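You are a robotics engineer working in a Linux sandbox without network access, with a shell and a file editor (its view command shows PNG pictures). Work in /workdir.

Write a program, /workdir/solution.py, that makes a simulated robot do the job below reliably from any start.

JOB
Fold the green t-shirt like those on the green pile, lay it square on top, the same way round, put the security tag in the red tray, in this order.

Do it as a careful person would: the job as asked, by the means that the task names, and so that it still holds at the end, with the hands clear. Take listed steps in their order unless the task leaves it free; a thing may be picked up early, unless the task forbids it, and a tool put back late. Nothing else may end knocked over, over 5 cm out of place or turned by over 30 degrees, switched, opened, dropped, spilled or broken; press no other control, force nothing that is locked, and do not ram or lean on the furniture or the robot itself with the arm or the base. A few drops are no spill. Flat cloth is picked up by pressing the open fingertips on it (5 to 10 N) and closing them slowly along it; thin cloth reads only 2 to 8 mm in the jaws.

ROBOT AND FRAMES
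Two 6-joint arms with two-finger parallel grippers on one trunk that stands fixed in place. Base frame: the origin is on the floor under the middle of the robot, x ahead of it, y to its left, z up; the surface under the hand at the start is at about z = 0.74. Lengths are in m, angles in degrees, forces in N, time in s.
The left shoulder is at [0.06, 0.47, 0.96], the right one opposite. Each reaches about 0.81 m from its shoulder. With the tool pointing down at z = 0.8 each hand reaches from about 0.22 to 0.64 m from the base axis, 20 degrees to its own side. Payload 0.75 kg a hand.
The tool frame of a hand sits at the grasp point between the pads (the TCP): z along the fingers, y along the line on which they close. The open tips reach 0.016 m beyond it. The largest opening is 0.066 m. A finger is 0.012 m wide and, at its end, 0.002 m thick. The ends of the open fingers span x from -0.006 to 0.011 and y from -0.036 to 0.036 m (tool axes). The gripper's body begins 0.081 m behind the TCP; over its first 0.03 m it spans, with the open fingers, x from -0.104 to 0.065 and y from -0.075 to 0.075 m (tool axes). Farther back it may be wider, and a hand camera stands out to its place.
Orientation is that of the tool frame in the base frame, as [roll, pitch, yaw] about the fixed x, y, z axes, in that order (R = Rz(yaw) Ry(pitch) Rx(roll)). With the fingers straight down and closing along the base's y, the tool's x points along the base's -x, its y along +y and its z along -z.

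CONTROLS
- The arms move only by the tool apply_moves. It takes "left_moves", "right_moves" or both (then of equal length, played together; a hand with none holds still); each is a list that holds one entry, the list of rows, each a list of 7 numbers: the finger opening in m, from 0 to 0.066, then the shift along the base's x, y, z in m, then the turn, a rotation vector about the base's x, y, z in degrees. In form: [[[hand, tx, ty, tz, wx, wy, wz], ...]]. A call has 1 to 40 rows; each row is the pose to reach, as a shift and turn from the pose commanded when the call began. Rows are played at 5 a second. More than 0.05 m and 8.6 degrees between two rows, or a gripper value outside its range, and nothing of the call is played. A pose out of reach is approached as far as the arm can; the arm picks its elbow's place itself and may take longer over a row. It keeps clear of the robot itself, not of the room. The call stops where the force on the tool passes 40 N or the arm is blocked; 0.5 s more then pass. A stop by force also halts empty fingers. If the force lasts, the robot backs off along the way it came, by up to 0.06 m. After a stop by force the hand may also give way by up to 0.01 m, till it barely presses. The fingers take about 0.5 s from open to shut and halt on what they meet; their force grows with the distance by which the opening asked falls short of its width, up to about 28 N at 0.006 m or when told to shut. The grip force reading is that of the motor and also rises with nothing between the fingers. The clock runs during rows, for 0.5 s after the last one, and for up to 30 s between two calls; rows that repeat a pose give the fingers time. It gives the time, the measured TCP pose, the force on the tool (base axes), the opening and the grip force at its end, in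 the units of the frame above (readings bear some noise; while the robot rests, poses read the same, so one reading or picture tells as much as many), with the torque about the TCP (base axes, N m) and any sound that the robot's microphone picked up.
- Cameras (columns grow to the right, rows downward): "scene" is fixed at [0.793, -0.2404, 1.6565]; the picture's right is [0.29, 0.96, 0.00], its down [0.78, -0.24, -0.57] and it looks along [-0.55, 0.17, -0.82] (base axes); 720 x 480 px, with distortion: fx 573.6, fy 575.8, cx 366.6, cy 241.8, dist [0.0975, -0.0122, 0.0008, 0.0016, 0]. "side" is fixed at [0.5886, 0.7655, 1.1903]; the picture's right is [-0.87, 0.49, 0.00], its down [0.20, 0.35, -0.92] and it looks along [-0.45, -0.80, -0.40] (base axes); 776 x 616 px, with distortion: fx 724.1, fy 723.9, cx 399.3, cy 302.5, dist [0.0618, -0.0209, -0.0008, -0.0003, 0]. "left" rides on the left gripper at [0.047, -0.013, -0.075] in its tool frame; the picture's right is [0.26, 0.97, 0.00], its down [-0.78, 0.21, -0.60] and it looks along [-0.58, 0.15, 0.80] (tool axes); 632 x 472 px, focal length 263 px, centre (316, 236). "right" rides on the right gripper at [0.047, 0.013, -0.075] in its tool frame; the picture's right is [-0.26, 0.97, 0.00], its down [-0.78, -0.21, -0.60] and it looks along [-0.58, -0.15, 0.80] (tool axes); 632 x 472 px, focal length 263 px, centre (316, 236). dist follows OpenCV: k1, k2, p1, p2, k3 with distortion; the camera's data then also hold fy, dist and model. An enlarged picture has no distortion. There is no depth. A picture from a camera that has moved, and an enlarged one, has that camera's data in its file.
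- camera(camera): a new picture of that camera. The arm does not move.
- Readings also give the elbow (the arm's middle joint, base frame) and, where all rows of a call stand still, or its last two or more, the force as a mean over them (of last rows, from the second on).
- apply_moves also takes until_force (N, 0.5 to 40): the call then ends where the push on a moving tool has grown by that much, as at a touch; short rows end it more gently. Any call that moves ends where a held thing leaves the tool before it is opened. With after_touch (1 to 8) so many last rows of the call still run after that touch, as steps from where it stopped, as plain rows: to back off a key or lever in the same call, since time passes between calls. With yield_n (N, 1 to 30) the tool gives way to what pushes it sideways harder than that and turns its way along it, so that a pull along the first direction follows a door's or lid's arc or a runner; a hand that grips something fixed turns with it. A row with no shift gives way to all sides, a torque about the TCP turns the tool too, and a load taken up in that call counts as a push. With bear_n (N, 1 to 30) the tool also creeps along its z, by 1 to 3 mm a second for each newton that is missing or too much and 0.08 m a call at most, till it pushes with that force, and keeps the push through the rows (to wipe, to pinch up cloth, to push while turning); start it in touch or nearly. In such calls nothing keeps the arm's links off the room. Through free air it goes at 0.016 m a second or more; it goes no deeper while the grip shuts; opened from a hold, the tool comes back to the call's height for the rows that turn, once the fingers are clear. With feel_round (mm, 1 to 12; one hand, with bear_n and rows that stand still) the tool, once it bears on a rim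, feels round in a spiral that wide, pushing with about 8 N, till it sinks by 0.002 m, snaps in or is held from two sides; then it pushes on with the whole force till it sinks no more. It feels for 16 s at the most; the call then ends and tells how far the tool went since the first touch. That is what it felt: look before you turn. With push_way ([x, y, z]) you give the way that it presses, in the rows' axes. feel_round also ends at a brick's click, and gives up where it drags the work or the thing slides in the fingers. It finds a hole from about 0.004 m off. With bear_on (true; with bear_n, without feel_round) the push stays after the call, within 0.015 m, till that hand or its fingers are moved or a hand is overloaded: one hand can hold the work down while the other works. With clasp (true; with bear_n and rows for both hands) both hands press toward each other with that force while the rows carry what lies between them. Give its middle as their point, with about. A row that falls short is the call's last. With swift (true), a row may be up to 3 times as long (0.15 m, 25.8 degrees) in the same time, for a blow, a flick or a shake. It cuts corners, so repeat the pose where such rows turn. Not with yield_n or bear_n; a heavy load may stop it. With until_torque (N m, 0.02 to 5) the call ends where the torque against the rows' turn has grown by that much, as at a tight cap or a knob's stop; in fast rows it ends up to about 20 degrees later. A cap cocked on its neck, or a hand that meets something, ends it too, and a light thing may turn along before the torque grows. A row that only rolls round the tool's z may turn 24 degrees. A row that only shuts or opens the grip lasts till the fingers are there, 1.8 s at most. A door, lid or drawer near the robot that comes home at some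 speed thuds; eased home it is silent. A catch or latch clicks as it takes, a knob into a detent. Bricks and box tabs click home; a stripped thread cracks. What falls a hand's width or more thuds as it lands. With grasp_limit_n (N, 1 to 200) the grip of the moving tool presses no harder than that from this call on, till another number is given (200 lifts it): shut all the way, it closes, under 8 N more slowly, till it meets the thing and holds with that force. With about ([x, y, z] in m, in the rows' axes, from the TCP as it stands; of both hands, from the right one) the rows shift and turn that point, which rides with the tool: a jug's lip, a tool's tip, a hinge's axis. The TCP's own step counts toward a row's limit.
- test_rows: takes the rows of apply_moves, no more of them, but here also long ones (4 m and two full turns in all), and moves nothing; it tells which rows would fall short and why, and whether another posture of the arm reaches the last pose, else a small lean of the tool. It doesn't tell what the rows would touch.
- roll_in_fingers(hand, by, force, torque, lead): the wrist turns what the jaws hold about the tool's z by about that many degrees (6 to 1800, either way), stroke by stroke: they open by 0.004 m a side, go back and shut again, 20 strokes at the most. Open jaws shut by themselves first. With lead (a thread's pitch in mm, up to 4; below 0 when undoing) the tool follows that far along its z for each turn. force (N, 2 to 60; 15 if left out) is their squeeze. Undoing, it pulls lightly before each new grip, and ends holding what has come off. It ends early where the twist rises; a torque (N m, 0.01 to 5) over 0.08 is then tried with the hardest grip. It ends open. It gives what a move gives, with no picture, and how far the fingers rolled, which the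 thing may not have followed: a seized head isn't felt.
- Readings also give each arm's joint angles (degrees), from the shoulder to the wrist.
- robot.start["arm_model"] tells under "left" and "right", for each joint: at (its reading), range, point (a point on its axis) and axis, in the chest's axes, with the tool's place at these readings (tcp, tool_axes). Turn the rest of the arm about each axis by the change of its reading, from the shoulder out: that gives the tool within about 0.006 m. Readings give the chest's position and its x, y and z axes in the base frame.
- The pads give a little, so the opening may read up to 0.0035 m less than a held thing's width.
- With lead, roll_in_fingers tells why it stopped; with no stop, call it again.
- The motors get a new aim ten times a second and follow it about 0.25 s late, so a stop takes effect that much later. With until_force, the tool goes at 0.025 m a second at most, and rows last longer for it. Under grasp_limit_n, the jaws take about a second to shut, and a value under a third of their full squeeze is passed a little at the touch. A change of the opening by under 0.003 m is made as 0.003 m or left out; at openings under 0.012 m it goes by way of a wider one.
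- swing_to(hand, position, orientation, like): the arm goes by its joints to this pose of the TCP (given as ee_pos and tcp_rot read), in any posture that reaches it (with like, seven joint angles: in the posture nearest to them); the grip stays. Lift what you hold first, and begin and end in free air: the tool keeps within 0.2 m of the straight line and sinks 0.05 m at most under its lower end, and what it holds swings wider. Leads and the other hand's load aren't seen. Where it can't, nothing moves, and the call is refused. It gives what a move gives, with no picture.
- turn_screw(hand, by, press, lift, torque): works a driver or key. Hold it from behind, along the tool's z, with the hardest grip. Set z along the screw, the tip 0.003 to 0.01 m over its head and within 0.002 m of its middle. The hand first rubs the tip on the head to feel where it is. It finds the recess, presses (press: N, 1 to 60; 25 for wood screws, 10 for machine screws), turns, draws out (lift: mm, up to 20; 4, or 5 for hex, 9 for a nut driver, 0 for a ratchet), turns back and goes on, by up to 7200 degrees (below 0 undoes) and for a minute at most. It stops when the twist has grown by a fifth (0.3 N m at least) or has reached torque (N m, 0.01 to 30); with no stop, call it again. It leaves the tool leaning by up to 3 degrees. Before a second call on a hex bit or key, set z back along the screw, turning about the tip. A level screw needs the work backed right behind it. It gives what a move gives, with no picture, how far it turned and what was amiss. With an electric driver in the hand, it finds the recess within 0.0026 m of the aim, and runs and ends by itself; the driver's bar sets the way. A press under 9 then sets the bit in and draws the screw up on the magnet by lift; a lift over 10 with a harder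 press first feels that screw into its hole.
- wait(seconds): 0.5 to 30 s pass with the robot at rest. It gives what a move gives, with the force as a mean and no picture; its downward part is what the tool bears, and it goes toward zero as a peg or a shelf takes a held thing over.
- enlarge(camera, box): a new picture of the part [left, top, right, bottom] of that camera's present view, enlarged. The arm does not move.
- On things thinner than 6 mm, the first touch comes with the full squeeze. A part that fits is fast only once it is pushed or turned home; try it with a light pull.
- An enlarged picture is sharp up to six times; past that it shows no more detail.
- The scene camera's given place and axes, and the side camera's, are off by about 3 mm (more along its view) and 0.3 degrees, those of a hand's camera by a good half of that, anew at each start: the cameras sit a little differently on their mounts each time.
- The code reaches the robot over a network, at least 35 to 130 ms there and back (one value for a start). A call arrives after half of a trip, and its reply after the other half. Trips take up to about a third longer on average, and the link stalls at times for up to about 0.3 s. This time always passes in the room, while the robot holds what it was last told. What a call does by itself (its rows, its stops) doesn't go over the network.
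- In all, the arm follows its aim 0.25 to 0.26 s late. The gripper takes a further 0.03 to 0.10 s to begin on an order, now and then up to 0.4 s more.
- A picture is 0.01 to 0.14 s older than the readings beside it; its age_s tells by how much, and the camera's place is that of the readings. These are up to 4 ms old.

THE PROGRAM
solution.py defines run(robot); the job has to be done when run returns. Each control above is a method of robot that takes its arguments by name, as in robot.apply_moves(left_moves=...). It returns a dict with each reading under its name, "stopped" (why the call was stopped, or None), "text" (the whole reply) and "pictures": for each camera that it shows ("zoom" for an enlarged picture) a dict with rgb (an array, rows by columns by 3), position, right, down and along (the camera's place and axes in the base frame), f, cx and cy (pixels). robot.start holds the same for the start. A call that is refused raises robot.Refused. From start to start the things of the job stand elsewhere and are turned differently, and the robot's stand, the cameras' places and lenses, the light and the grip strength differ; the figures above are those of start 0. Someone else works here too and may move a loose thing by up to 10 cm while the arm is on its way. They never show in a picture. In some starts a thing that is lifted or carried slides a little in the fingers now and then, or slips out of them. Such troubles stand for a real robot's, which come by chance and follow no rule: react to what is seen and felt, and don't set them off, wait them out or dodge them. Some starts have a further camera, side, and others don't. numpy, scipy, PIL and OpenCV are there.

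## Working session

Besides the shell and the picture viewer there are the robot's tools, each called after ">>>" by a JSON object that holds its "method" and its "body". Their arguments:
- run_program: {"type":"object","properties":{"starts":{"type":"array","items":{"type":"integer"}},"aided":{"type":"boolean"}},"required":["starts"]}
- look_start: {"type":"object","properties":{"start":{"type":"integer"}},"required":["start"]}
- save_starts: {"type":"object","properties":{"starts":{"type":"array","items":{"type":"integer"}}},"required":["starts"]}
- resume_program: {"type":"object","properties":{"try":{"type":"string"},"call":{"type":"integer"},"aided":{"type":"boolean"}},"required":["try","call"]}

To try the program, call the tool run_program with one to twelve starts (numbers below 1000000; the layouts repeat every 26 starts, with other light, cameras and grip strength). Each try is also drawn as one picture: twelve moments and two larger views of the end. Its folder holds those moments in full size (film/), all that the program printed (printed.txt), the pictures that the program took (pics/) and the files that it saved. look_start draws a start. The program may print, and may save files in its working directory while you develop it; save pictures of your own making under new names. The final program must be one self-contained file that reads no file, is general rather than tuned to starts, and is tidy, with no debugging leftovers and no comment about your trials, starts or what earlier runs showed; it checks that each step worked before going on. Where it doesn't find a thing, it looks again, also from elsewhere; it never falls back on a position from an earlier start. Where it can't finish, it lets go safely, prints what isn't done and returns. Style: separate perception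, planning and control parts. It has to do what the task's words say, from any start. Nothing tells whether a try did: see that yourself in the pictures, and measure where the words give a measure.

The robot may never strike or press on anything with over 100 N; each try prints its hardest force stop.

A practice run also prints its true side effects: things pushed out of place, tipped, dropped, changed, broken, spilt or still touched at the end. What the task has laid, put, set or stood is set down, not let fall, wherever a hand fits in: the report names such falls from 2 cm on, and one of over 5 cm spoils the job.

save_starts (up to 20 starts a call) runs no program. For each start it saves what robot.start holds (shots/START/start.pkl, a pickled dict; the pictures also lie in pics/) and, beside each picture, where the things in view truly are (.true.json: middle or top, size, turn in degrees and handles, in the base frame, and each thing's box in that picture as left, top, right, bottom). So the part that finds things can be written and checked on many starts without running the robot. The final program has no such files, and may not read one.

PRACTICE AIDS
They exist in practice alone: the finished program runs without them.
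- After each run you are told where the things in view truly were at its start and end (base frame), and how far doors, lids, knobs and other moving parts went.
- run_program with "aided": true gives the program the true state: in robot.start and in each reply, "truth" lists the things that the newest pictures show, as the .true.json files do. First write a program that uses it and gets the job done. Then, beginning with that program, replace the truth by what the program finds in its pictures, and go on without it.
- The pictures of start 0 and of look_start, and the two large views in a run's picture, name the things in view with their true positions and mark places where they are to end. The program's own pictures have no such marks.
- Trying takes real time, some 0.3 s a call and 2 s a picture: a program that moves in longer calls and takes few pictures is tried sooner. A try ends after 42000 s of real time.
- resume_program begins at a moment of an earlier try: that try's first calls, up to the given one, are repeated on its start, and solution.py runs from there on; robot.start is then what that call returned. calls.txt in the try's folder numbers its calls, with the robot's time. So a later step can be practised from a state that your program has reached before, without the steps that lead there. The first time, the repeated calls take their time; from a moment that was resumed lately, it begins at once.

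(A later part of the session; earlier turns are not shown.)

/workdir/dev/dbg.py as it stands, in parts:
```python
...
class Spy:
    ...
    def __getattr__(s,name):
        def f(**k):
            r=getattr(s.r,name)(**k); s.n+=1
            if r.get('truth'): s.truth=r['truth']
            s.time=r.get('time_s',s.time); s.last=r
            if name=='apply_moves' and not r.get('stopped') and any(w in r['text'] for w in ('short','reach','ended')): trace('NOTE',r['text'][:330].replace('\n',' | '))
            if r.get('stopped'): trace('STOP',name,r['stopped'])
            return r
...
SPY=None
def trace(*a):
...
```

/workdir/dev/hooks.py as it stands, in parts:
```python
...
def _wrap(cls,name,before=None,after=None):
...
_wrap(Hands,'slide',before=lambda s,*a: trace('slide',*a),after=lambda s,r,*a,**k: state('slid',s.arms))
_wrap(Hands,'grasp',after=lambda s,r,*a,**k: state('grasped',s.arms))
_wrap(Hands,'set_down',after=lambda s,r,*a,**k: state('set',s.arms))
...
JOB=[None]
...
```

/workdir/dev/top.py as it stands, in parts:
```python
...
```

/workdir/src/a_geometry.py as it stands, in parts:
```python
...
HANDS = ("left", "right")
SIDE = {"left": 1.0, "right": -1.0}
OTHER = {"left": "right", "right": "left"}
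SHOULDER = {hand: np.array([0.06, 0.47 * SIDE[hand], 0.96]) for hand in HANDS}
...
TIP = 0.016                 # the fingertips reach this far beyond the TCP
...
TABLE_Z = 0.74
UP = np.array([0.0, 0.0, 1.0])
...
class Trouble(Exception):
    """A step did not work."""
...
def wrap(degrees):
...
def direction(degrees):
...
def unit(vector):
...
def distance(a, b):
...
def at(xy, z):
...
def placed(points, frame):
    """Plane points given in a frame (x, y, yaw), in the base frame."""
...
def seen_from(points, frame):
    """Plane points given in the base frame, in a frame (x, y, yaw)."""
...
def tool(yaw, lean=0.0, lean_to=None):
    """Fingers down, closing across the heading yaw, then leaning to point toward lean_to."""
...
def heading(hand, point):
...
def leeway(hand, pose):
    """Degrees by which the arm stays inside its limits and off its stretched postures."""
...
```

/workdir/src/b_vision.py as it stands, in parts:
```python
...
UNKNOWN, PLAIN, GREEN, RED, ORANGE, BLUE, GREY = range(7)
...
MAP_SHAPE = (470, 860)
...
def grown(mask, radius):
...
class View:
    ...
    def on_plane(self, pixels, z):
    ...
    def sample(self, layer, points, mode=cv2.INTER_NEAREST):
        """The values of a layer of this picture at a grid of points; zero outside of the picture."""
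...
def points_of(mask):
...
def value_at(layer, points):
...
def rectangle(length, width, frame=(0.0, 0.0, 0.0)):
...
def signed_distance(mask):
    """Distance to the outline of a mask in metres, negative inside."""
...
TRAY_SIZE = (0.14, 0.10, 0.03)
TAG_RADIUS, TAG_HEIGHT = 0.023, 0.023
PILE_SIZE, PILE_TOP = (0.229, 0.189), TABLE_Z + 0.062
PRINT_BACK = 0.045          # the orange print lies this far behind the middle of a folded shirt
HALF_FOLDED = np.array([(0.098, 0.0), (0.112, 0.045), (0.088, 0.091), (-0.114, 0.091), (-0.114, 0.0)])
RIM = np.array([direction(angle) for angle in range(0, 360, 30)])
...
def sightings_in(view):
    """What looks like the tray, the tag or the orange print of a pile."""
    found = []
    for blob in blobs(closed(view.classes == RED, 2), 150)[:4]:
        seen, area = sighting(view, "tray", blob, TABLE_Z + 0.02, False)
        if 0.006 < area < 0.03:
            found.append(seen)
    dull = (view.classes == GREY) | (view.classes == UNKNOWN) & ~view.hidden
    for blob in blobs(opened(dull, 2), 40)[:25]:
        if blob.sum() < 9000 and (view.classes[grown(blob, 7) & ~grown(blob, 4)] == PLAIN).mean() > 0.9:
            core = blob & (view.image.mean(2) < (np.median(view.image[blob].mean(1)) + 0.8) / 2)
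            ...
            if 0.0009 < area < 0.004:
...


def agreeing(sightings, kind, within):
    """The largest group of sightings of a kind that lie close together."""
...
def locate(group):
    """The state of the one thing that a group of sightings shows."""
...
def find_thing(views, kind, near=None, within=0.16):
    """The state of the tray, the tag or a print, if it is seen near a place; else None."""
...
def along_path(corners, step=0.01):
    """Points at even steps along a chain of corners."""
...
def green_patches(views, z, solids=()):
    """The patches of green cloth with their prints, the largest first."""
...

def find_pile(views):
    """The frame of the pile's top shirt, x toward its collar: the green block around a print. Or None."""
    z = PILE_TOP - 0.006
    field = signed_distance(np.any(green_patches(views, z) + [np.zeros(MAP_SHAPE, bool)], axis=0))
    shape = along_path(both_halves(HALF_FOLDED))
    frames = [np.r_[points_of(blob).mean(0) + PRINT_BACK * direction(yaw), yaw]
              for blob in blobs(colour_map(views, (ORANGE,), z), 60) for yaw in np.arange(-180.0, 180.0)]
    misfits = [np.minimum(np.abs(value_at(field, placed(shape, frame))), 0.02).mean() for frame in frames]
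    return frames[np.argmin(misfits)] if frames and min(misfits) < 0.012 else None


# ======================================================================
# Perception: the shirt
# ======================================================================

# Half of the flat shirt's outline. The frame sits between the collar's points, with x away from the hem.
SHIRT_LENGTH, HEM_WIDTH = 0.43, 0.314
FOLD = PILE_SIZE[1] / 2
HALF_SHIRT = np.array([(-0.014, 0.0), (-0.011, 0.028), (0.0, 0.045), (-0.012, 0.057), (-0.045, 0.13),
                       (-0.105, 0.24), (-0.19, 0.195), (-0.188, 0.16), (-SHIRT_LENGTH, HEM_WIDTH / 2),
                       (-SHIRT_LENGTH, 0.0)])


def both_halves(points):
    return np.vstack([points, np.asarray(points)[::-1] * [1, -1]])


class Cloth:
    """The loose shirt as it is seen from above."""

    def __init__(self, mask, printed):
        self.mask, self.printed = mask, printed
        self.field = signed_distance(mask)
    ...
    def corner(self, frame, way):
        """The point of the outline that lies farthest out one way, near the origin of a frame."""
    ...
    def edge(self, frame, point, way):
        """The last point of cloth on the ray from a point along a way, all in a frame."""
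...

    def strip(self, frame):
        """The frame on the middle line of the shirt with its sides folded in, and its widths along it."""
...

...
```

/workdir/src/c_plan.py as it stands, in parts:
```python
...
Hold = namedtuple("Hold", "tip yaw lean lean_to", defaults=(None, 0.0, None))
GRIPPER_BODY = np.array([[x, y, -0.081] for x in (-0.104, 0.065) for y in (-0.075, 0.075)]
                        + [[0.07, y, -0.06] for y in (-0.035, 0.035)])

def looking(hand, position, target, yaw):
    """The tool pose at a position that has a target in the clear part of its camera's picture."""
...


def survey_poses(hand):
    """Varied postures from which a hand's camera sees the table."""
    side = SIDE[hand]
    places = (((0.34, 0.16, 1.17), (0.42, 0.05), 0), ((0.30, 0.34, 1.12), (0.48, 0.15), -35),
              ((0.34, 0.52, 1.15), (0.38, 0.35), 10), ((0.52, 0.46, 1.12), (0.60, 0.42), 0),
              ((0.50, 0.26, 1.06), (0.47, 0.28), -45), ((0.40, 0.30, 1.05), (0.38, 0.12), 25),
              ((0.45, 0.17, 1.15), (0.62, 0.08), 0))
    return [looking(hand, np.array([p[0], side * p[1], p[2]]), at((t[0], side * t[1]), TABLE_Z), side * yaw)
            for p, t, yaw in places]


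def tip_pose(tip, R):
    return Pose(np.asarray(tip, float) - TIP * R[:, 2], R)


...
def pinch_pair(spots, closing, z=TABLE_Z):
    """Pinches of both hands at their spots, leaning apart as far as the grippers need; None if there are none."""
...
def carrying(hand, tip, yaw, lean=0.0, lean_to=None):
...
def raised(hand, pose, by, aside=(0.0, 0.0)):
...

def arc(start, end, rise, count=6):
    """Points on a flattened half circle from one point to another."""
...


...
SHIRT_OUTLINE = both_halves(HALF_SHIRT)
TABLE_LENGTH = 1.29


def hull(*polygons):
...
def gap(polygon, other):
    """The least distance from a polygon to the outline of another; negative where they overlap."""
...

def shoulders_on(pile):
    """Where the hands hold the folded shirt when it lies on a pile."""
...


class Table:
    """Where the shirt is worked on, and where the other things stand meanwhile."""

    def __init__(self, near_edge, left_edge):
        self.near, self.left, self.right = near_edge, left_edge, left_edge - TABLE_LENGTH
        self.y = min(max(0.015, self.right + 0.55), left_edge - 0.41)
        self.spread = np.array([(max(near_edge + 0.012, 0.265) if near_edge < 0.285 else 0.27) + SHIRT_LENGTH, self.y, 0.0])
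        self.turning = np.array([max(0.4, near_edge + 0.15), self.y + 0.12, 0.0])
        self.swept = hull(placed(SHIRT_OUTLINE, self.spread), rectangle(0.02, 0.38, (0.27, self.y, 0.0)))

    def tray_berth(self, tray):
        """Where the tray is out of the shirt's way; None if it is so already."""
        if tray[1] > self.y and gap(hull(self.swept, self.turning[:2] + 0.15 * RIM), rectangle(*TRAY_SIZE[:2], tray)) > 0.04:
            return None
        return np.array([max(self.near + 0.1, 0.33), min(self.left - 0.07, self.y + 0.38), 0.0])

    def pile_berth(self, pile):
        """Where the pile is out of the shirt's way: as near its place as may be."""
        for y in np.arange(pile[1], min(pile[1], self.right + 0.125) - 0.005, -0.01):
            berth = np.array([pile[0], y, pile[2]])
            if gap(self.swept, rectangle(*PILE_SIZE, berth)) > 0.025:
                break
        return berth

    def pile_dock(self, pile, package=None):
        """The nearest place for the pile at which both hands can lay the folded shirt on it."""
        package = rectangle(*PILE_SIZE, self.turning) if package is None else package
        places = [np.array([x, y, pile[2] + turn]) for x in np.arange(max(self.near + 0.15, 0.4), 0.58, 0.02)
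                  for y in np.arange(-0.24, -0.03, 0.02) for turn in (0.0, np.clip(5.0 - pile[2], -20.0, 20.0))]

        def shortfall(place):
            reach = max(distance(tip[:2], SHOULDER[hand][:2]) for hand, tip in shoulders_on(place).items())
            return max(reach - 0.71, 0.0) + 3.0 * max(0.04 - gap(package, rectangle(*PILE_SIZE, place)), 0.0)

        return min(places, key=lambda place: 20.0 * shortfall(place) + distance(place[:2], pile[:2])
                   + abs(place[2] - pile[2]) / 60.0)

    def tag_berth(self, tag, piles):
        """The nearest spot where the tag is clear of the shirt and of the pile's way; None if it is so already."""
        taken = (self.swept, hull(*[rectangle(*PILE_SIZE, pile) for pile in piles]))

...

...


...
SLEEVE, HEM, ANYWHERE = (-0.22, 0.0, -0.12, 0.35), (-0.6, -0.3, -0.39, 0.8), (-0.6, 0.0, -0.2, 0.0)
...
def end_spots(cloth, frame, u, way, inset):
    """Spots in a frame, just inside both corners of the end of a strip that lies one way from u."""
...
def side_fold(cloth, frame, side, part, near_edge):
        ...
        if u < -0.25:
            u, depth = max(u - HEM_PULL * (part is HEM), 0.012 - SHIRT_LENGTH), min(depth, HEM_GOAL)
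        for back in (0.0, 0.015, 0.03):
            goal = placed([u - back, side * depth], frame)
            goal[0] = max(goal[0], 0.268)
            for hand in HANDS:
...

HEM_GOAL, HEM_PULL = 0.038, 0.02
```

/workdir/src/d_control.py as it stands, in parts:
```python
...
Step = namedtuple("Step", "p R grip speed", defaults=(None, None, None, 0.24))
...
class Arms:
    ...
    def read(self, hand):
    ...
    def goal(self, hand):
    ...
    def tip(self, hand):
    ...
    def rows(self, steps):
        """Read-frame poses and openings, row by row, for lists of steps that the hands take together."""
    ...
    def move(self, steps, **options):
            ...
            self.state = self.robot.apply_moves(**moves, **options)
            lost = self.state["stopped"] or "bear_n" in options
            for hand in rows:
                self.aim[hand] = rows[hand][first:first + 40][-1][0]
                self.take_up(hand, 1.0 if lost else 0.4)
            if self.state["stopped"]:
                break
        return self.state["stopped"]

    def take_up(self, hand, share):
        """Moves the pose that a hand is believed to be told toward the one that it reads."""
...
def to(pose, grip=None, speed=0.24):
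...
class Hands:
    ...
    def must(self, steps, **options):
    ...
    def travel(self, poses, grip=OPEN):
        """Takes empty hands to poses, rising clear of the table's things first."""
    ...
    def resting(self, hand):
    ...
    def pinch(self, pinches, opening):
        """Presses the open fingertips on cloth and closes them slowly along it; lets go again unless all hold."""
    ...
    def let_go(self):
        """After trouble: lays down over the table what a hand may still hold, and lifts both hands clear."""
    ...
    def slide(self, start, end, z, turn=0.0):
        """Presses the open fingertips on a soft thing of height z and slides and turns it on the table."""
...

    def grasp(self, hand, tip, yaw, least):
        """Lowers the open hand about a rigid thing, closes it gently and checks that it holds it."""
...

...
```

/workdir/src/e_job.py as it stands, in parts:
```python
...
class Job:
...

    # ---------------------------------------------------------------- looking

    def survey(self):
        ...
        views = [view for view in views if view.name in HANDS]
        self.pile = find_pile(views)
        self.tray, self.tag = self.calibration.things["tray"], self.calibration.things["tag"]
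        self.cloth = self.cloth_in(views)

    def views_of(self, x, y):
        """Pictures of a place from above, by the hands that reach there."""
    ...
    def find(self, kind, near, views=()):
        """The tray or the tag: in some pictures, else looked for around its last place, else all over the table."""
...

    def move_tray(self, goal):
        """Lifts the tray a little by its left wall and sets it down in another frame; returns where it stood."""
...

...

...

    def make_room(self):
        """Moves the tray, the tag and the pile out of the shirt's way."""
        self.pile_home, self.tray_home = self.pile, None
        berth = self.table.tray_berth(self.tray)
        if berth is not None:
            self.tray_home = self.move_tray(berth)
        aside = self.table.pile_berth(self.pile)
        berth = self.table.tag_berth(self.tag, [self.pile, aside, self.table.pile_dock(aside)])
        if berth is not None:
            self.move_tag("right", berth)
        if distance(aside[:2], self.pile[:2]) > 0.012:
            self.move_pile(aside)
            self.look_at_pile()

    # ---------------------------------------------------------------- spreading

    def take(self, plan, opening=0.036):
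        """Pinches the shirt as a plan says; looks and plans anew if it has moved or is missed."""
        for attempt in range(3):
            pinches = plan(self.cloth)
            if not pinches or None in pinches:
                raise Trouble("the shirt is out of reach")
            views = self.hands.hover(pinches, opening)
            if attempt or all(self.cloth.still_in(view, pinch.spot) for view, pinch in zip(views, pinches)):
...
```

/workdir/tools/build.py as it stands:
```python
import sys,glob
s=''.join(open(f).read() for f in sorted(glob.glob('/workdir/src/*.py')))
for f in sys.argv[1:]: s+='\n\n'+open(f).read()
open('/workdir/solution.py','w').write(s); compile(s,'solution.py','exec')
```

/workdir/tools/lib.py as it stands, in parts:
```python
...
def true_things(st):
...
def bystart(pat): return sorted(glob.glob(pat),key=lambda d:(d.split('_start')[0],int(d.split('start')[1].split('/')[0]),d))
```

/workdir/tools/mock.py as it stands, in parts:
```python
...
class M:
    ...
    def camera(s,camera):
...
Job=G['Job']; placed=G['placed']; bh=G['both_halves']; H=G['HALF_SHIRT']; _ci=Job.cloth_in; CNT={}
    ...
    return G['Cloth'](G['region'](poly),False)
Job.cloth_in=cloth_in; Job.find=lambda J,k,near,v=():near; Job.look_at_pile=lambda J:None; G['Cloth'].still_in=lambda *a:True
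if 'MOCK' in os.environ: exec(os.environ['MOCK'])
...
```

```bash
cd /workdir; cat > /tmp/v.py <<'E'
exec(open('/workdir/tools/lib.py').read())
import re,ast
for d in bystart('/workdir/runs/013_*')+bystart('/workdir/runs/011_*'):
    st=int(d.split('start')[1]); T=true_things(st); tr=open(d+'/trace.txt').read().split('\n'); out=[]; seen=set()
    for l in tr:
        if 'true [' in l:
            for n,c,y in ast.literal_eval(l.split('true ')[1]):
                k={'securi':'security tag','red tr':'red tray'}.get(n)
                if k and k not in seen: seen.add(k); out.append((n,l.split()[0],round(distance(c[:2],T[k]['centre'][:2]),3)))
    own=[l for l in tr if 'own [' in l][:2]
    o=[np.array(ast.literal_eval('['+l.split('own ')[1].split(']')[0][1:]+']')) for l in own]
    print(d[-11:],out,'shirt',o[1]-o[0],[l.split()[0] for l in tr if 'MOVED' in l])
E
python3 /tmp/v.py
```

```text
/013_start0 [('securi', '[25', 0.0), ('red tr', '[25', 0.0)] shirt [0. 0. 0.] []
/013_start2 [('securi', '[31', 0.0), ('red tr', '[31', 0.0)] shirt [0. 0. 0.] []
/013_start7 [('securi', '[29', 0.0), ('red tr', '[29', 0.0)] shirt [0. 0. 0.] ['[124']
/013_start8 [('securi', '[25', 0.0), ('red tr', '[25', 0.0)] shirt [0. 0. 0.] []
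013_start12 [('securi', '[25', 0.0), ('red tr', '[25', 0.0)] shirt [0. 0. 0.] []
013_start14 [('securi', '[31', 0.0), ('red tr', '[31', 0.0)] shirt [0. 0. 0.] []
013_start16 [('securi', '[25', 0.0), ('red tr', '[25', 0.0)] shirt [0. 0. 0.] []
013_start18 [('securi', '[25', 0.0), ('red tr', '[25', 0.0)] shirt [0. 0. 0.] []
013_start21 [('securi', '[29', 0.0), ('red tr', '[29', 0.0)] shirt [0. 0. 0.] []
013_start22 [('securi', '[29', 0.0), ('red tr', '[29', 0.0)] shirt [0. 0. 0.] []
013_start23 [('securi', '[31', 0.0), ('red tr', '[31', 0.0)] shirt [0. 0. 0.] []
013_start25 [('securi', '[25', 0.0), ('red tr', '[25', 0.0)] shirt [0. 0. 0.] ['[120']
/011_start0 [('securi', '[25', 0.0), ('red tr', '[25', 0.0)] shirt [0. 0. 0.] []
/011_start2 [('securi', '[31', 0.0), ('red tr', '[31', 0.0)] shirt [0. 0. 0.] []
/011_start7 [('securi', '[29', 0.0), ('red tr', '[29', 0.0)] shirt [0. 0. 0.] []
/011_start8 [('securi', '[25', 0.0), ('red tr', '[25', 0.0)] shirt [0. 0. 0.] []
011_start12 [('securi', '[25', 0.0), ('red tr', '[25', 0.0)] shirt [0. 0. 0.] []
011_start14 [('securi', '[31', 0.0), ('red tr', '[31', 0.0)] shirt [0. 0. 0.] []
011_start16 [('securi', '[25', 0.0), ('red tr', '[25', 0.0)] shirt [0. 0. 0.] []
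011_start18 [('securi', '[25', 0.0), ('red tr', '[25', 0.0)] shirt [0. 0. 0.] []
011_start21 [('securi', '[29', 0.0), ('red tr', '[29', 0.0)] shirt [0. 0. 0.] []
011_start22 [('securi', '[29', 0.0), ('red tr', '[29', 0.0)] shirt [0. 0. 0.] []
011_start23 [('securi', '[31', 0.0), ('red tr', '[31', 0.0)] shirt [0. 0. 0.] []
011_start25 [('securi', '[29', 0.0), ('red tr', '[29', 0.0)] shirt [0. 0. 0.] []
```

```bash
cd /workdir; python3 - <<'E'
import re
def sub(f,a,b,n=1):
    s=open(f).read(); assert s.count(a)>=1,(f,a[:60]); open(f,'w').write(s.replace(a,b) if n==0 else s.replace(a,b,n))
def cut(f,a,b,new):
    s=open(f).read(); i=s.index(a); j=s.index(b,i) if b else len(s); open(f,'w').write(s[:i]+new+s[j:])
V,P,C,J=[f'src/{n}.py' for n in ('b_vision','c_plan','d_control','e_job')]
# ---- vision
sub(V,'''(view.classes[grown(blob, 7) & ~grown(blob, 4)] == PLAIN).mean() > 0.9:''','''np.isin(view.classes[grown(blob, 7) & ~grown(blob, 4)], (PLAIN, RED)).mean() > 0.9:''')
cut(V,'def find_pile(views):','# ====','''def find_pile(views):
    """The rough frame of the pile's top shirt, x toward its collar: the green block around a print. Or None."""
    z = PILE_TOP - 0.006
    field = signed_distance(np.any(green_patches(views, z) + [np.zeros(MAP_SHAPE, bool)], axis=0))
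    shape = along_path(both_halves(HALF_FOLDED))
    frames = [np.r_[points_of(blob).mean(0) + PRINT_BACK * direction(yaw), yaw]
              for blob in blobs(colour_map(views, (ORANGE,), z), 60) for yaw in np.arange(-180.0, 180.0, 2.0)]
    misfits = [np.minimum(np.abs(value_at(field, placed(shape, frame))), 0.02).mean() for frame in frames]
    return frames[np.argmin(misfits)] if frames and min(misfits) < 0.012 else None


def find_top_shirt(views, near):
    """The frame and the height of the folded shirt whose print is seen near a frame; None if there is none."""
    place = placed([-PRINT_BACK, 0.0], near)
    group = agreeing([s for view in views for s in sightings_in(view) if distance(s.spot, place) < 0.16], "green print", 0.06)
    if not group:
        return None
    spot = locate(group)
    strokes = [[(0.022, 0.0), (0.05, 0.0)], [(0.022, 0.0), (0.046, 0.021)], [(0.022, 0.0), (0.046, -0.021)],
               [(-0.048, -0.055), (-0.048, 0.055)]]
    pale_print = np.vstack([along_path(stroke, 0.004) for stroke in strokes])
    yaws, scores = near[2] + np.arange(-45.0, 45.5), 0.0
    for seen in group:
        view, centre = seen.view, seen.view.on_plane(seen.pixel, spot[2])[0]
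        points = np.array([[at(point, spot[2]) for point in placed(pale_print, (*centre, yaw))] for yaw in yaws])
        pale = cv2.GaussianBlur(view.image.min(2) * ~view.hidden, (0, 0), 1.5)
        scores = scores + view.sample(pale, points, cv2.INTER_LINEAR).mean(1)
    yaw = yaws[np.argmax(scores)] + 1.0
    return np.r_[spot[:2] + PRINT_BACK * direction(yaw), yaw], spot[2]


''')
sub(V,'''    def strip(self, frame):''','''    def collar_depth(self, frame):
        """How far the lower of the collar's points stands out beyond the neck between them."""
        ends = [np.array([self.edge(frame, (-0.05, v), (1.0, 0.0))[0] for v in np.linspace(*span, 9)])
                for span in ((-0.064, -0.03), (-0.02, 0.02), (0.03, 0.064))]
        return min(ends[0].max(), ends[2].max()) - np.median(ends[1])

    def strip(self, frame):''')
# ---- plan
cut(P,'GRIPPER_BODY = ','def looking','''GRIPPER_BODY = np.array([at(point, z) for z, corners in
                         ((-0.081, [(-0.104, -0.075), (-0.104, 0.075), (0.065, 0.075), (0.065, -0.075), (-0.104, -0.075)]),
                          (-0.06, [(0.07, -0.035), (0.07, 0.035)])) for point in along_path(corners, 0.03)])
STAND_X = 0.195             # the gripper's body has to stay ahead of the robot's stand
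NEAREST_X = 0.27            # and so do fingertips that are low and close along x


''')
cut(P,'def survey_poses','def tip_pose','''def survey_poses(hand):
    """Varied postures from which a hand's camera sees the table."""
    side = SIDE[hand]
    places = (((0.34, 0.16, 1.17), (0.42, 0.05), 0), ((0.30, 0.34, 1.12), (0.48, 0.15), -35),
              ((0.34, 0.52, 1.15), (0.38, 0.35), 10), ((0.52, 0.46, 1.12), (0.60, 0.42), 0),
              ((0.50, 0.26, 1.06), (0.47, 0.28), -45), ((0.40, 0.30, 1.05), (0.38, 0.12), 25),
              ((0.45, 0.17, 1.15), (0.62, 0.08), 0))
    poses = [looking(hand, np.array([p[0], side * p[1], p[2]]), at((t[0], side * t[1]), TABLE_Z), side * yaw)
             for p, t, yaw in places]
    return poses + [carrying(hand, np.array([0.46, side * y, 1.09]), -98.0 * side, lean) for y, lean in ((0.21, 0.0), (0.36, 20.0))]


''')
sub(P,'''def arc(start''','''def crowding(pose, pile, top):
    """How far the gripper's body dips into a pile of some height or into the robot's stand."""
    body = GRIPPER_BODY @ pose.R.T + pose.p
    outside = (np.abs(seen_from(body[:, :2], pile)) - np.array(PILE_SIZE) / 2).max(1)
    return max(np.minimum(0.025 - outside, top + 0.008 - body[:, 2]).max(), STAND_X - body[:, 0].min(), 0.0)


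def grasp_postures(hand, spots, pile, top, closing=None):
    """A lean, and a yaw for each of some spots on the table, in which a hand stays clear of the pile there.

    At the last spot the fingers close along a heading, if one is given."""
    def cost(spot, yaw, lean, along):
        pose = tip_pose(at(spot, TABLE_Z), tool(yaw, lean))
        off = 0.0 if along is None else abs((yaw - along) % 180.0 - 90.0)
        return (200.0 * crowding(pose, pile, top) + max(0.0, 3.0 - leeway(hand, pose))
                + abs(lean) / 60.0 + off / 40.0 + abs(yaw - heading(hand, spot)) / 400.0)

    options = []
    for lean in (0.0, 10.0, 20.0, 30.0, -15.0):
        best = [min((cost(spot, yaw, lean, closing if spot is spots[-1] else None), yaw)
                    for yaw in heading(hand, spot) + np.arange(-120.0, 121.0, 10.0)) for spot in spots]
        options.append((sum(item[0] for item in best), lean, [item[1] for item in best]))
    return min(options)[1:]


def arc(start''')
cut(P,'def shoulders_on','# ====','''class Table:
    """Where the shirt is worked on, and where the other things stand meanwhile."""

    def __init__(self, near_edge, left_edge):
        self.near, self.left, self.right = near_edge, left_edge, left_edge - TABLE_LENGTH
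        self.y = min(max(0.015, self.right + 0.55), left_edge - 0.41)
        hem = max(near_edge + 0.012, NEAREST_X) if near_edge < 0.285 else NEAREST_X
        self.spread = np.array([hem + SHIRT_LENGTH, self.y, 0.0])
        self.turning = np.array([max(0.385, near_edge + 0.145), self.y + 0.13, -38.0])
        self.lifting = np.r_[max(0.385, near_edge + 0.08), self.turning[1:]]
        self.swept = hull(placed(SHIRT_OUTLINE, self.spread), rectangle(0.02, 0.38, (NEAREST_X, self.y, 0.0)))

    def tray_berth(self, tray):
        """Where the tray is out of the shirt's way; None if it is so already."""
        if tray[1] > self.y and gap(hull(self.swept, self.turning[:2] + 0.15 * RIM), rectangle(*TRAY_SIZE[:2], tray)) > 0.04:
            return None
        return np.array([max(self.near + 0.1, 0.33), min(self.left - 0.07, self.y + 0.38), 0.0])

    def pile_berth(self, pile):
        """Where the pile is out of the shirt's way: as near its place as may be."""
        for y in np.arange(pile[1], min(pile[1], self.right + 0.125) - 0.005, -0.01):
            berth = np.array([pile[0], y, pile[2]])
            if gap(self.swept, rectangle(*PILE_SIZE, berth)) > 0.025:
                break
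        return berth

    def pile_dock(self, pile, package=None, pinch=None):
        """The nearest place for the pile at which both hands can lay the folded shirt on it.

        It leaves room for the package, a polygon, and for the right hand's Pinch on it."""
        package = rectangle(*PILE_SIZE, self.lifting) if package is None else package
        nearest = max(self.near + 0.105, 0.375)
        places = [np.array([x, y, yaw]) for x in nearest + np.arange(0.0, 0.1, 0.02) for y in np.arange(-0.24, -0.1, 0.01)
                  for yaw in {max(pile[2], least) for least in (-10.0, 0.0, 10.0)}]

        def shortfall(place):
            reach = distance(placed([FOOT, 0.07], place), SHOULDER["left"][:2])
            crowded = crowding(tip_pose(pinch.spot, tool(pinch.yaw, pinch.lean)), place, PILE_TOP) if pinch else 0.0
            return max(reach - 0.735, 0.0) + crowded + max(0.03 - gap(package, rectangle(*PILE_SIZE, place)), 0.0)

        return min(places, key=lambda place: 20.0 * shortfall(place) + distance(place[:2], pile[:2])
                   + abs(place[2] - pile[2]) / 150.0)

    def tag_berth(self, tag, piles):
        """The nearest spot where the tag is clear of the shirt and of the pile's way; None if it is so already."""
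        taken = (self.swept, hull(*[rectangle(*PILE_SIZE, pile) for pile in piles]))

        def room(spot):
            return min(gap(polygon, spot + TAG_RADIUS * RIM) for polygon in taken)

        if room(tag[:2]) > 0.025:
            return None
        spots = [np.array([x, y]) for x in np.arange(max(self.near + 0.04, 0.29), 0.6, 0.02)
                 for y in np.arange(max(self.right + 0.05, -0.75), -0.25, 0.02)]
        return min(spots, key=lambda spot: 20.0 * max(0.045 - room(spot), 0.0) + distance(spot, tag[:2]))

    def tag_leg(self, tag, tray, pile):
        """The hand that moves the tag next, and whereto: the tray, or a spot where the other hand takes over."""
        def reach(hand, spot):
            return distance(spot[:2], SHOULDER[hand][:2])

        both = {hand: max(reach(hand, tag), reach(hand, tray)) for hand in HANDS}
        if min(both.values()) < 0.655:
            return min(both, key=both.get), tray
        taken = (rectangle(*PILE_SIZE, pile), rectangle(*TRAY_SIZE[:2], tray))
        spots = [np.array([x, y]) for x in np.arange(max(self.near + 0.06, 0.31), 0.5, 0.02) for y in np.arange(-0.14, 0.15, 0.02)]
        return min(HANDS, key=lambda hand: reach(hand, tag)), min(spots, key=lambda spot: (
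            max(max(reach(hand, spot) for hand in HANDS), 0.56)
            + sum(3.0 * max(wish - gap(polygon, spot + TAG_RADIUS * RIM), 0.0) for polygon, wish in zip(taken, (0.1, 0.04)))))

    def way_round(self, hand, start, goal, pile):
        """The corners of the shortest way over the table that passes the pile; None if it can't be passed."""
        outline, corners = rectangle(*PILE_SIZE, pile), rectangle(PILE_SIZE[0] + 0.1, PILE_SIZE[1] + 0.1, pile)
        usable = [corner for corner in corners
                  if corner[0] > max(self.near + 0.02, NEAREST_X + 0.01) and distance(corner, SHOULDER[hand][:2]) < 0.69]
        ways = [np.array([start[:2], *via, goal[:2]]) for via in [[]] + [[a] for a in usable] + [[a, b] for a in usable for b in usable]]
        least = min(0.035, gap(outline, ways[0][:1]) - 0.002)
        return min((way for way in ways if gap(outline, np.vstack([way, way[::-1]])) > least),
                   key=lambda way: np.linalg.norm(np.diff(way, axis=0), axis=1).sum(), default=None)


''')
sub(P,'TABLE_LENGTH = 1.29\n','TABLE_LENGTH = 1.29\nFOOT = PILE_SIZE[0] / 2 + 0.04      # the hanging package is let down this far ahead of the middle of the pile\n')
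sub(P,'''            goal[0] = max(goal[0], 0.268)''','''            goal[0] = max(goal[0], NEAREST_X)''')
sub(P,'''max(u - HEM_PULL * (part is HEM), 0.012 - SHIRT_LENGTH), min(depth, HEM_GOAL)''','''max(u - 0.02 * (part is HEM), 0.012 - SHIRT_LENGTH), min(depth, 0.038)''')
cut(P,'\n\nHEM_GOAL, HEM_PULL',None,'''

def end_pinches(cloth, frame, u, way, inset, nearest=NEAREST_X):
    """Pinches of both hands at the corners of the end of a strip; None if there are none."""
    spots = {hand: placed(spot, frame) for hand, spot in end_spots(cloth, frame, u, way, inset).items()}
    return pinch_pair({hand: np.maximum(spot, [nearest, -1.0]) for hand, spot in spots.items()}, frame[2])
''')
# ---- control
sub(C,'''            lost = self.state["stopped"] or "bear_n" in options
            for hand in rows:
                self.aim[hand] = rows[hand][first:first + 40][-1][0]
                self.take_up(hand, 1.0 if lost else 0.4)
            if self.state["stopped"]:
                break
        return self.state["stopped"]
''','''            self.aim.update({hand: rows[hand][first:first + 40][-1][0] for hand in rows})
            stopped = self.state["stopped"]
            if not stopped and "bear_n" not in options and any(distance(self.aim[hand].p, self.read(hand).p) > 0.06 for hand in rows):
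                stopped = "a hand fell short of its pose"
            for hand in rows:
                self.take_up(hand, 1.0 if stopped or "bear_n" in options else 0.4)
            if stopped:
                return stopped
        return None
''')
cut(C,'    def grasp(self',None,'''    def settle(self, hand, pose):
        """Takes a hand to a pose, and then takes out what it comes to rest short of it."""
        self.must({hand: [to(pose, None, 0.12), Step()]})
        for _ in range(2):
            if distance(self.arms.pose(hand).p, pose.p) > 0.002:
                self.arms.take_up(hand, 1.0)
                self.must({hand: [to(pose), Step()]})

    def grasp(self, hand, hold, least):
        """Lowers the open hand about a rigid thing, closes it gently and checks that it holds it."""
        self.settle(hand, carrying(hand, *hold))
        self.yaw[hand] = hold.yaw
        self.must({hand: [Step(grip=0.0), Step()]}, grasp_limit_n=FIRST)
        self.must({hand: [Step()] * 2}, grasp_limit_n=SECOND)
        if self.arms.width(hand) < least:
            raise Trouble(f"the {hand} hand closed on nothing")

    def bring(self, hand, holds, speed=0.15):
        """Carries a rigid thing through some Holds and checks that it is still held."""
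        width = self.arms.width(hand)
        self.must({hand: [to(carrying(hand, *hold), None, speed) for hold in holds]})
        if self.arms.width(hand) < min(0.5 * width, width - 0.001):
            raise Trouble(f"the {hand} hand lost what it held")

    def set_down(self, hand, hold, opening):
        """Lowers a rigid thing until it stands, opens the hand and lifts it off."""
        self.must({hand: [to(carrying(hand, *hold), None, 0.08), Step()]})
        self.must({hand: [Step()] * 3}, bear_n=1, push_way=[0, 0, -1])
        self.must({hand: [Step(grip=opening), Step(), to(raised(hand, self.arms.goal(hand), 0.06), None, 0.15)]},
                  grasp_limit_n=200)


FIRST, SECOND = 7, 15
''')
# ---- job
cut(J,'    def move_tray(self','    def make_room','''    def approach(self, kind, state, hand, hold_at, heights):
        """Comes down over the tray or the tag by stages, following it if it has moved; returns where it is."""
        stage = 0
        for _ in range(8):
            hold = hold_at(state)
            pose = carrying(hand, hold.tip + heights[stage] * UP, *hold[1:])
            if stage == 0:
                self.hands.travel({hand: pose, OTHER[hand]: self.hands.resting(OTHER[hand])})
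            else:
                self.hands.settle(hand, pose)
            before, seen = state, find_thing([self.eyes.view(hand)], kind, state)
            state = self.find(kind, state) if seen is None else seen
            stage = stage + 1 if seen is not None and distance(state[:2], before[:2]) < 0.02 else 0
            if stage == len(heights):
                return state
        raise Trouble(f"the {kind} could not be approached")

    def move_tray(self, goal):
        """Lifts the tray a little by its left wall and sets it down in another frame; returns where it stood."""
        def wall(frame, rise=0.0):
            yaw = wrap(2 * frame[2]) / 2
            return Hold(at(placed([0.0, TRAY_SIZE[1] / 2 - 0.003], (*frame[:2], yaw)), TABLE_Z + 0.013 + rise), yaw)

        start = self.tray = self.approach("tray", self.tray, "left", wall, (0.14,))
        self.tray_home = start if self.tray_home is None else self.tray_home
        self.hands.must({"left": [to(carrying("left", *wall(start, 0.04)), 0.04)]})
        self.hands.grasp("left", wall(start), 0.0005)
        self.hands.bring("left", [wall(start, 0.012), wall(goal, 0.012)])
        self.hands.set_down("left", wall(goal, 0.002), 0.035)
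        self.tray = goal

    def move_tag(self, hand, goal):
        """Carries the tag low over the table to a spot, or into the tray if the goal is that."""
        into_tray = goal is self.tray

        def postures(tag):
            return grasp_postures(hand, [tag[:2], goal[:2]], self.pile, self.pile_top + 0.01, goal[2] if into_tray else None)

        def hold_at(tag):
            lean, (yaw, _) = postures(tag)
            return Hold(at(tag, TABLE_Z + 0.002), yaw, lean)

        self.tag = self.approach("tag", self.tag, hand, hold_at, (0.12, 0.045))
        lean, yaws = postures(self.tag)
        self.hands.grasp(hand, Hold(at(self.tag, TABLE_Z + 0.002), yaws[0], lean), 0.03)
        way = self.table.way_round(hand, self.tag, goal, self.pile)
        z = self.pile_top + 0.025 if way is None else TABLE_Z + (TRAY_SIZE[2] + 0.012 if into_tray else 0.025)
        way = np.array([self.tag[:2], goal[:2]]) if way is None else way
        self.hands.bring(hand, [Hold(at(point, z), -90.0 * SIDE[hand] if point[0] < 0.31 and 0 < index < len(way) - 1 else yaw, lean)
                                for index, (point, yaw) in enumerate(zip(way, np.linspace(*yaws, len(way))))])
        self.tag = np.r_[goal[:2], 0.0]
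        self.hands.set_down(hand, Hold(at(goal, TABLE_Z + 0.008), yaws[1], lean), 0.06)

    def look_at_pile(self):
        """Finds the top shirt of the pile near its last place, else all over its side of the table."""
        for x, y in (self.pile[:2], (0.45, -0.15), (0.5, -0.45)):
            found = find_top_shirt(self.views_of(x, y), np.r_[x, y, self.pile[2]])
            if found is not None:
                self.pile = found[0]
                return found[1]
        raise Trouble("the pile is not to be seen")

    def move_pile(self, goal):
        """Slides the pile into a frame."""
        for within in (0.012, 0.015, 0.025, 0.035):
            way, turn = goal[:2] - self.pile[:2], wrap(goal[2] - self.pile[2])
            if np.linalg.norm(way) < within and abs(turn) < 500.0 * within:
                return
            if within == 0.035:
                raise Trouble("the pile did not slide into place")
            self.hands.slide(self.pile, goal[:2] + 0.012 * unit(way), self.pile_top, 1.08 * turn)
            self.pile = goal
            self.look_at_pile()

    def persist(self, step, *args, tries=3):
        """Does a step; after trouble lets go and does it anew."""
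        for left in range(tries, 0, -1):
            try:
                return step(*args)
            except Trouble:
                self.hands.let_go()
                if left == 1:
                    raise

''')
cut(J,'    def make_room','    # ------','''    def make_room(self):
        """Moves the tray, the tag and the pile out of the shirt's way."""
        berth = self.table.tray_berth(self.tray)
        if berth is not None:
            self.persist(self.move_tray, berth)
        aside = self.table.pile_berth(self.pile)
        berth = self.table.tag_berth(self.tag, [self.pile, aside, self.table.pile_dock(aside)])
        if berth is not None:
            self.persist(self.move_tag, "right", berth)
        self.persist(self.move_pile, aside)

    def put_tag_in_tray(self):
        for _ in range(7):
            self.tray, self.tag = self.find("tray", self.tray), self.find("tag", self.tag)
            if (np.abs(seen_from(self.tag[:2], self.tray)) < np.array(TRAY_SIZE[:2]) / 2 - 0.015).all():
                return
            try:
                self.move_tag(*self.table.tag_leg(self.tag, self.tray, self.pile))
            except Trouble:
                self.hands.let_go()
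        raise Trouble("the tag did not get into the tray")

''')
sub(J,'''        self.pile = find_pile(views)
''','''        self.pile = self.pile_home = find_top_shirt(views, find_pile(views))[0]
        self.pile_top, self.tray_home = PILE_TOP, None
''')
E
cat > dev/t1.py <<'E'
def _peek(J,hand,tag):
    J.eyes.robot.camera(camera=hand)
    t=[t for t in SPY.truth if t['name']=='security tag']
    trace(tag,hand,'tip',J.arms.tip(hand),'w',J.arms.width(hand),'F',J.arms.state[hand+'_gripper_force'],J.arms.state[hand+'_wrist_force'],'tag',[(x['centre'],x.get('tilt')) for x in t])
_wrap(Hands,'settle',after=lambda s,r,h,p:_peek(JOB[0],h,'settled %s'%np.round(p.p+TIP*p.R[:,2],3)))
_wrap(Hands,'grasp',after=lambda s,r,h,*a:_peek(JOB[0],h,'closed'))
_wrap(Hands,'let_go',before=lambda s:trace('LETGO',traceback.format_exc()[-90:]))
_wrap(Job,'approach',after=lambda s,r,k,*a:trace('approached',k,r))
def _do(self):
    global FIRST,SECOND
    self.survey()
    FIRST,SECOND=[(7,15),(7,7),(14,14)][int(self.tag[0]*1e5)%3]; trace('forces',FIRST,SECOND)
    self.table.near=self.table.near
    self.persist(self.move_tag,'right',np.array([max(0.3,self.table.near+0.04),-0.06]))
    self.put_tag_in_tray()
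    self.persist(self.move_tray,self.tray+[0,0.02,5])
    self.hands.travel({hand: self.hands.resting(hand) for hand in HANDS})
Job.do=_do
E
sed -i "s/r\['text'\]\[:330\]/r['text'][-330:]/" dev/dbg.py
sed -i "s/_wrap(Hands,'grasp',after=lambda s,r,\*a,\*\*k: state('grasped',s.arms))//" dev/hooks.py
python3 tools/build.py dev/top.py dev/dbg.py dev/hooks.py dev/t1.py
sed -i 's/Job.find=lambda J,k,near,v=():near;/Job.find=lambda J,k,near,v=():near; Job.approach=lambda J,k,s,h,f,hs:(f(s),s)[1];/' tools/mock.py
for s in 0 16 23; do python3 tools/mock.py $s; grep -E "cal|forces|LETGO" /tmp/mock/trace.txt | cut -c1-200; done
```

```text
ok 62.20000000000001
[29 20s 16r] cal 0.77 edges 0.23 0.596 place [0.7   0.015 0.   ] pile [ 0.515 -0.387 12.   ] tray [ 0.338  0.318 15.522] tag [ 0.308 -0.446 17.025]
[29 20s 16r] forces 7 7
ok 63.2
[29 20s 15r] cal 0.87 edges 0.23 0.69 place [0.7   0.015 0.   ] pile [  0.422  -0.181 -12.   ] tray [  0.383   0.364 -26.959] tag [  0.346  -0.38  -12.289]
[29 20s 15r] forces 7 15
ok 60.800000000000004
[29 20s 13r] cal 0.53 edges 0.234 0.39 place [ 0.7  -0.02  0.  ] pile [ 0.543 -0.499 -8.   ] tray [  0.353   0.055 -16.657] tag [ 0.298 -0.436 -1.663]
[29 20s 13r] forces 14 14
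```

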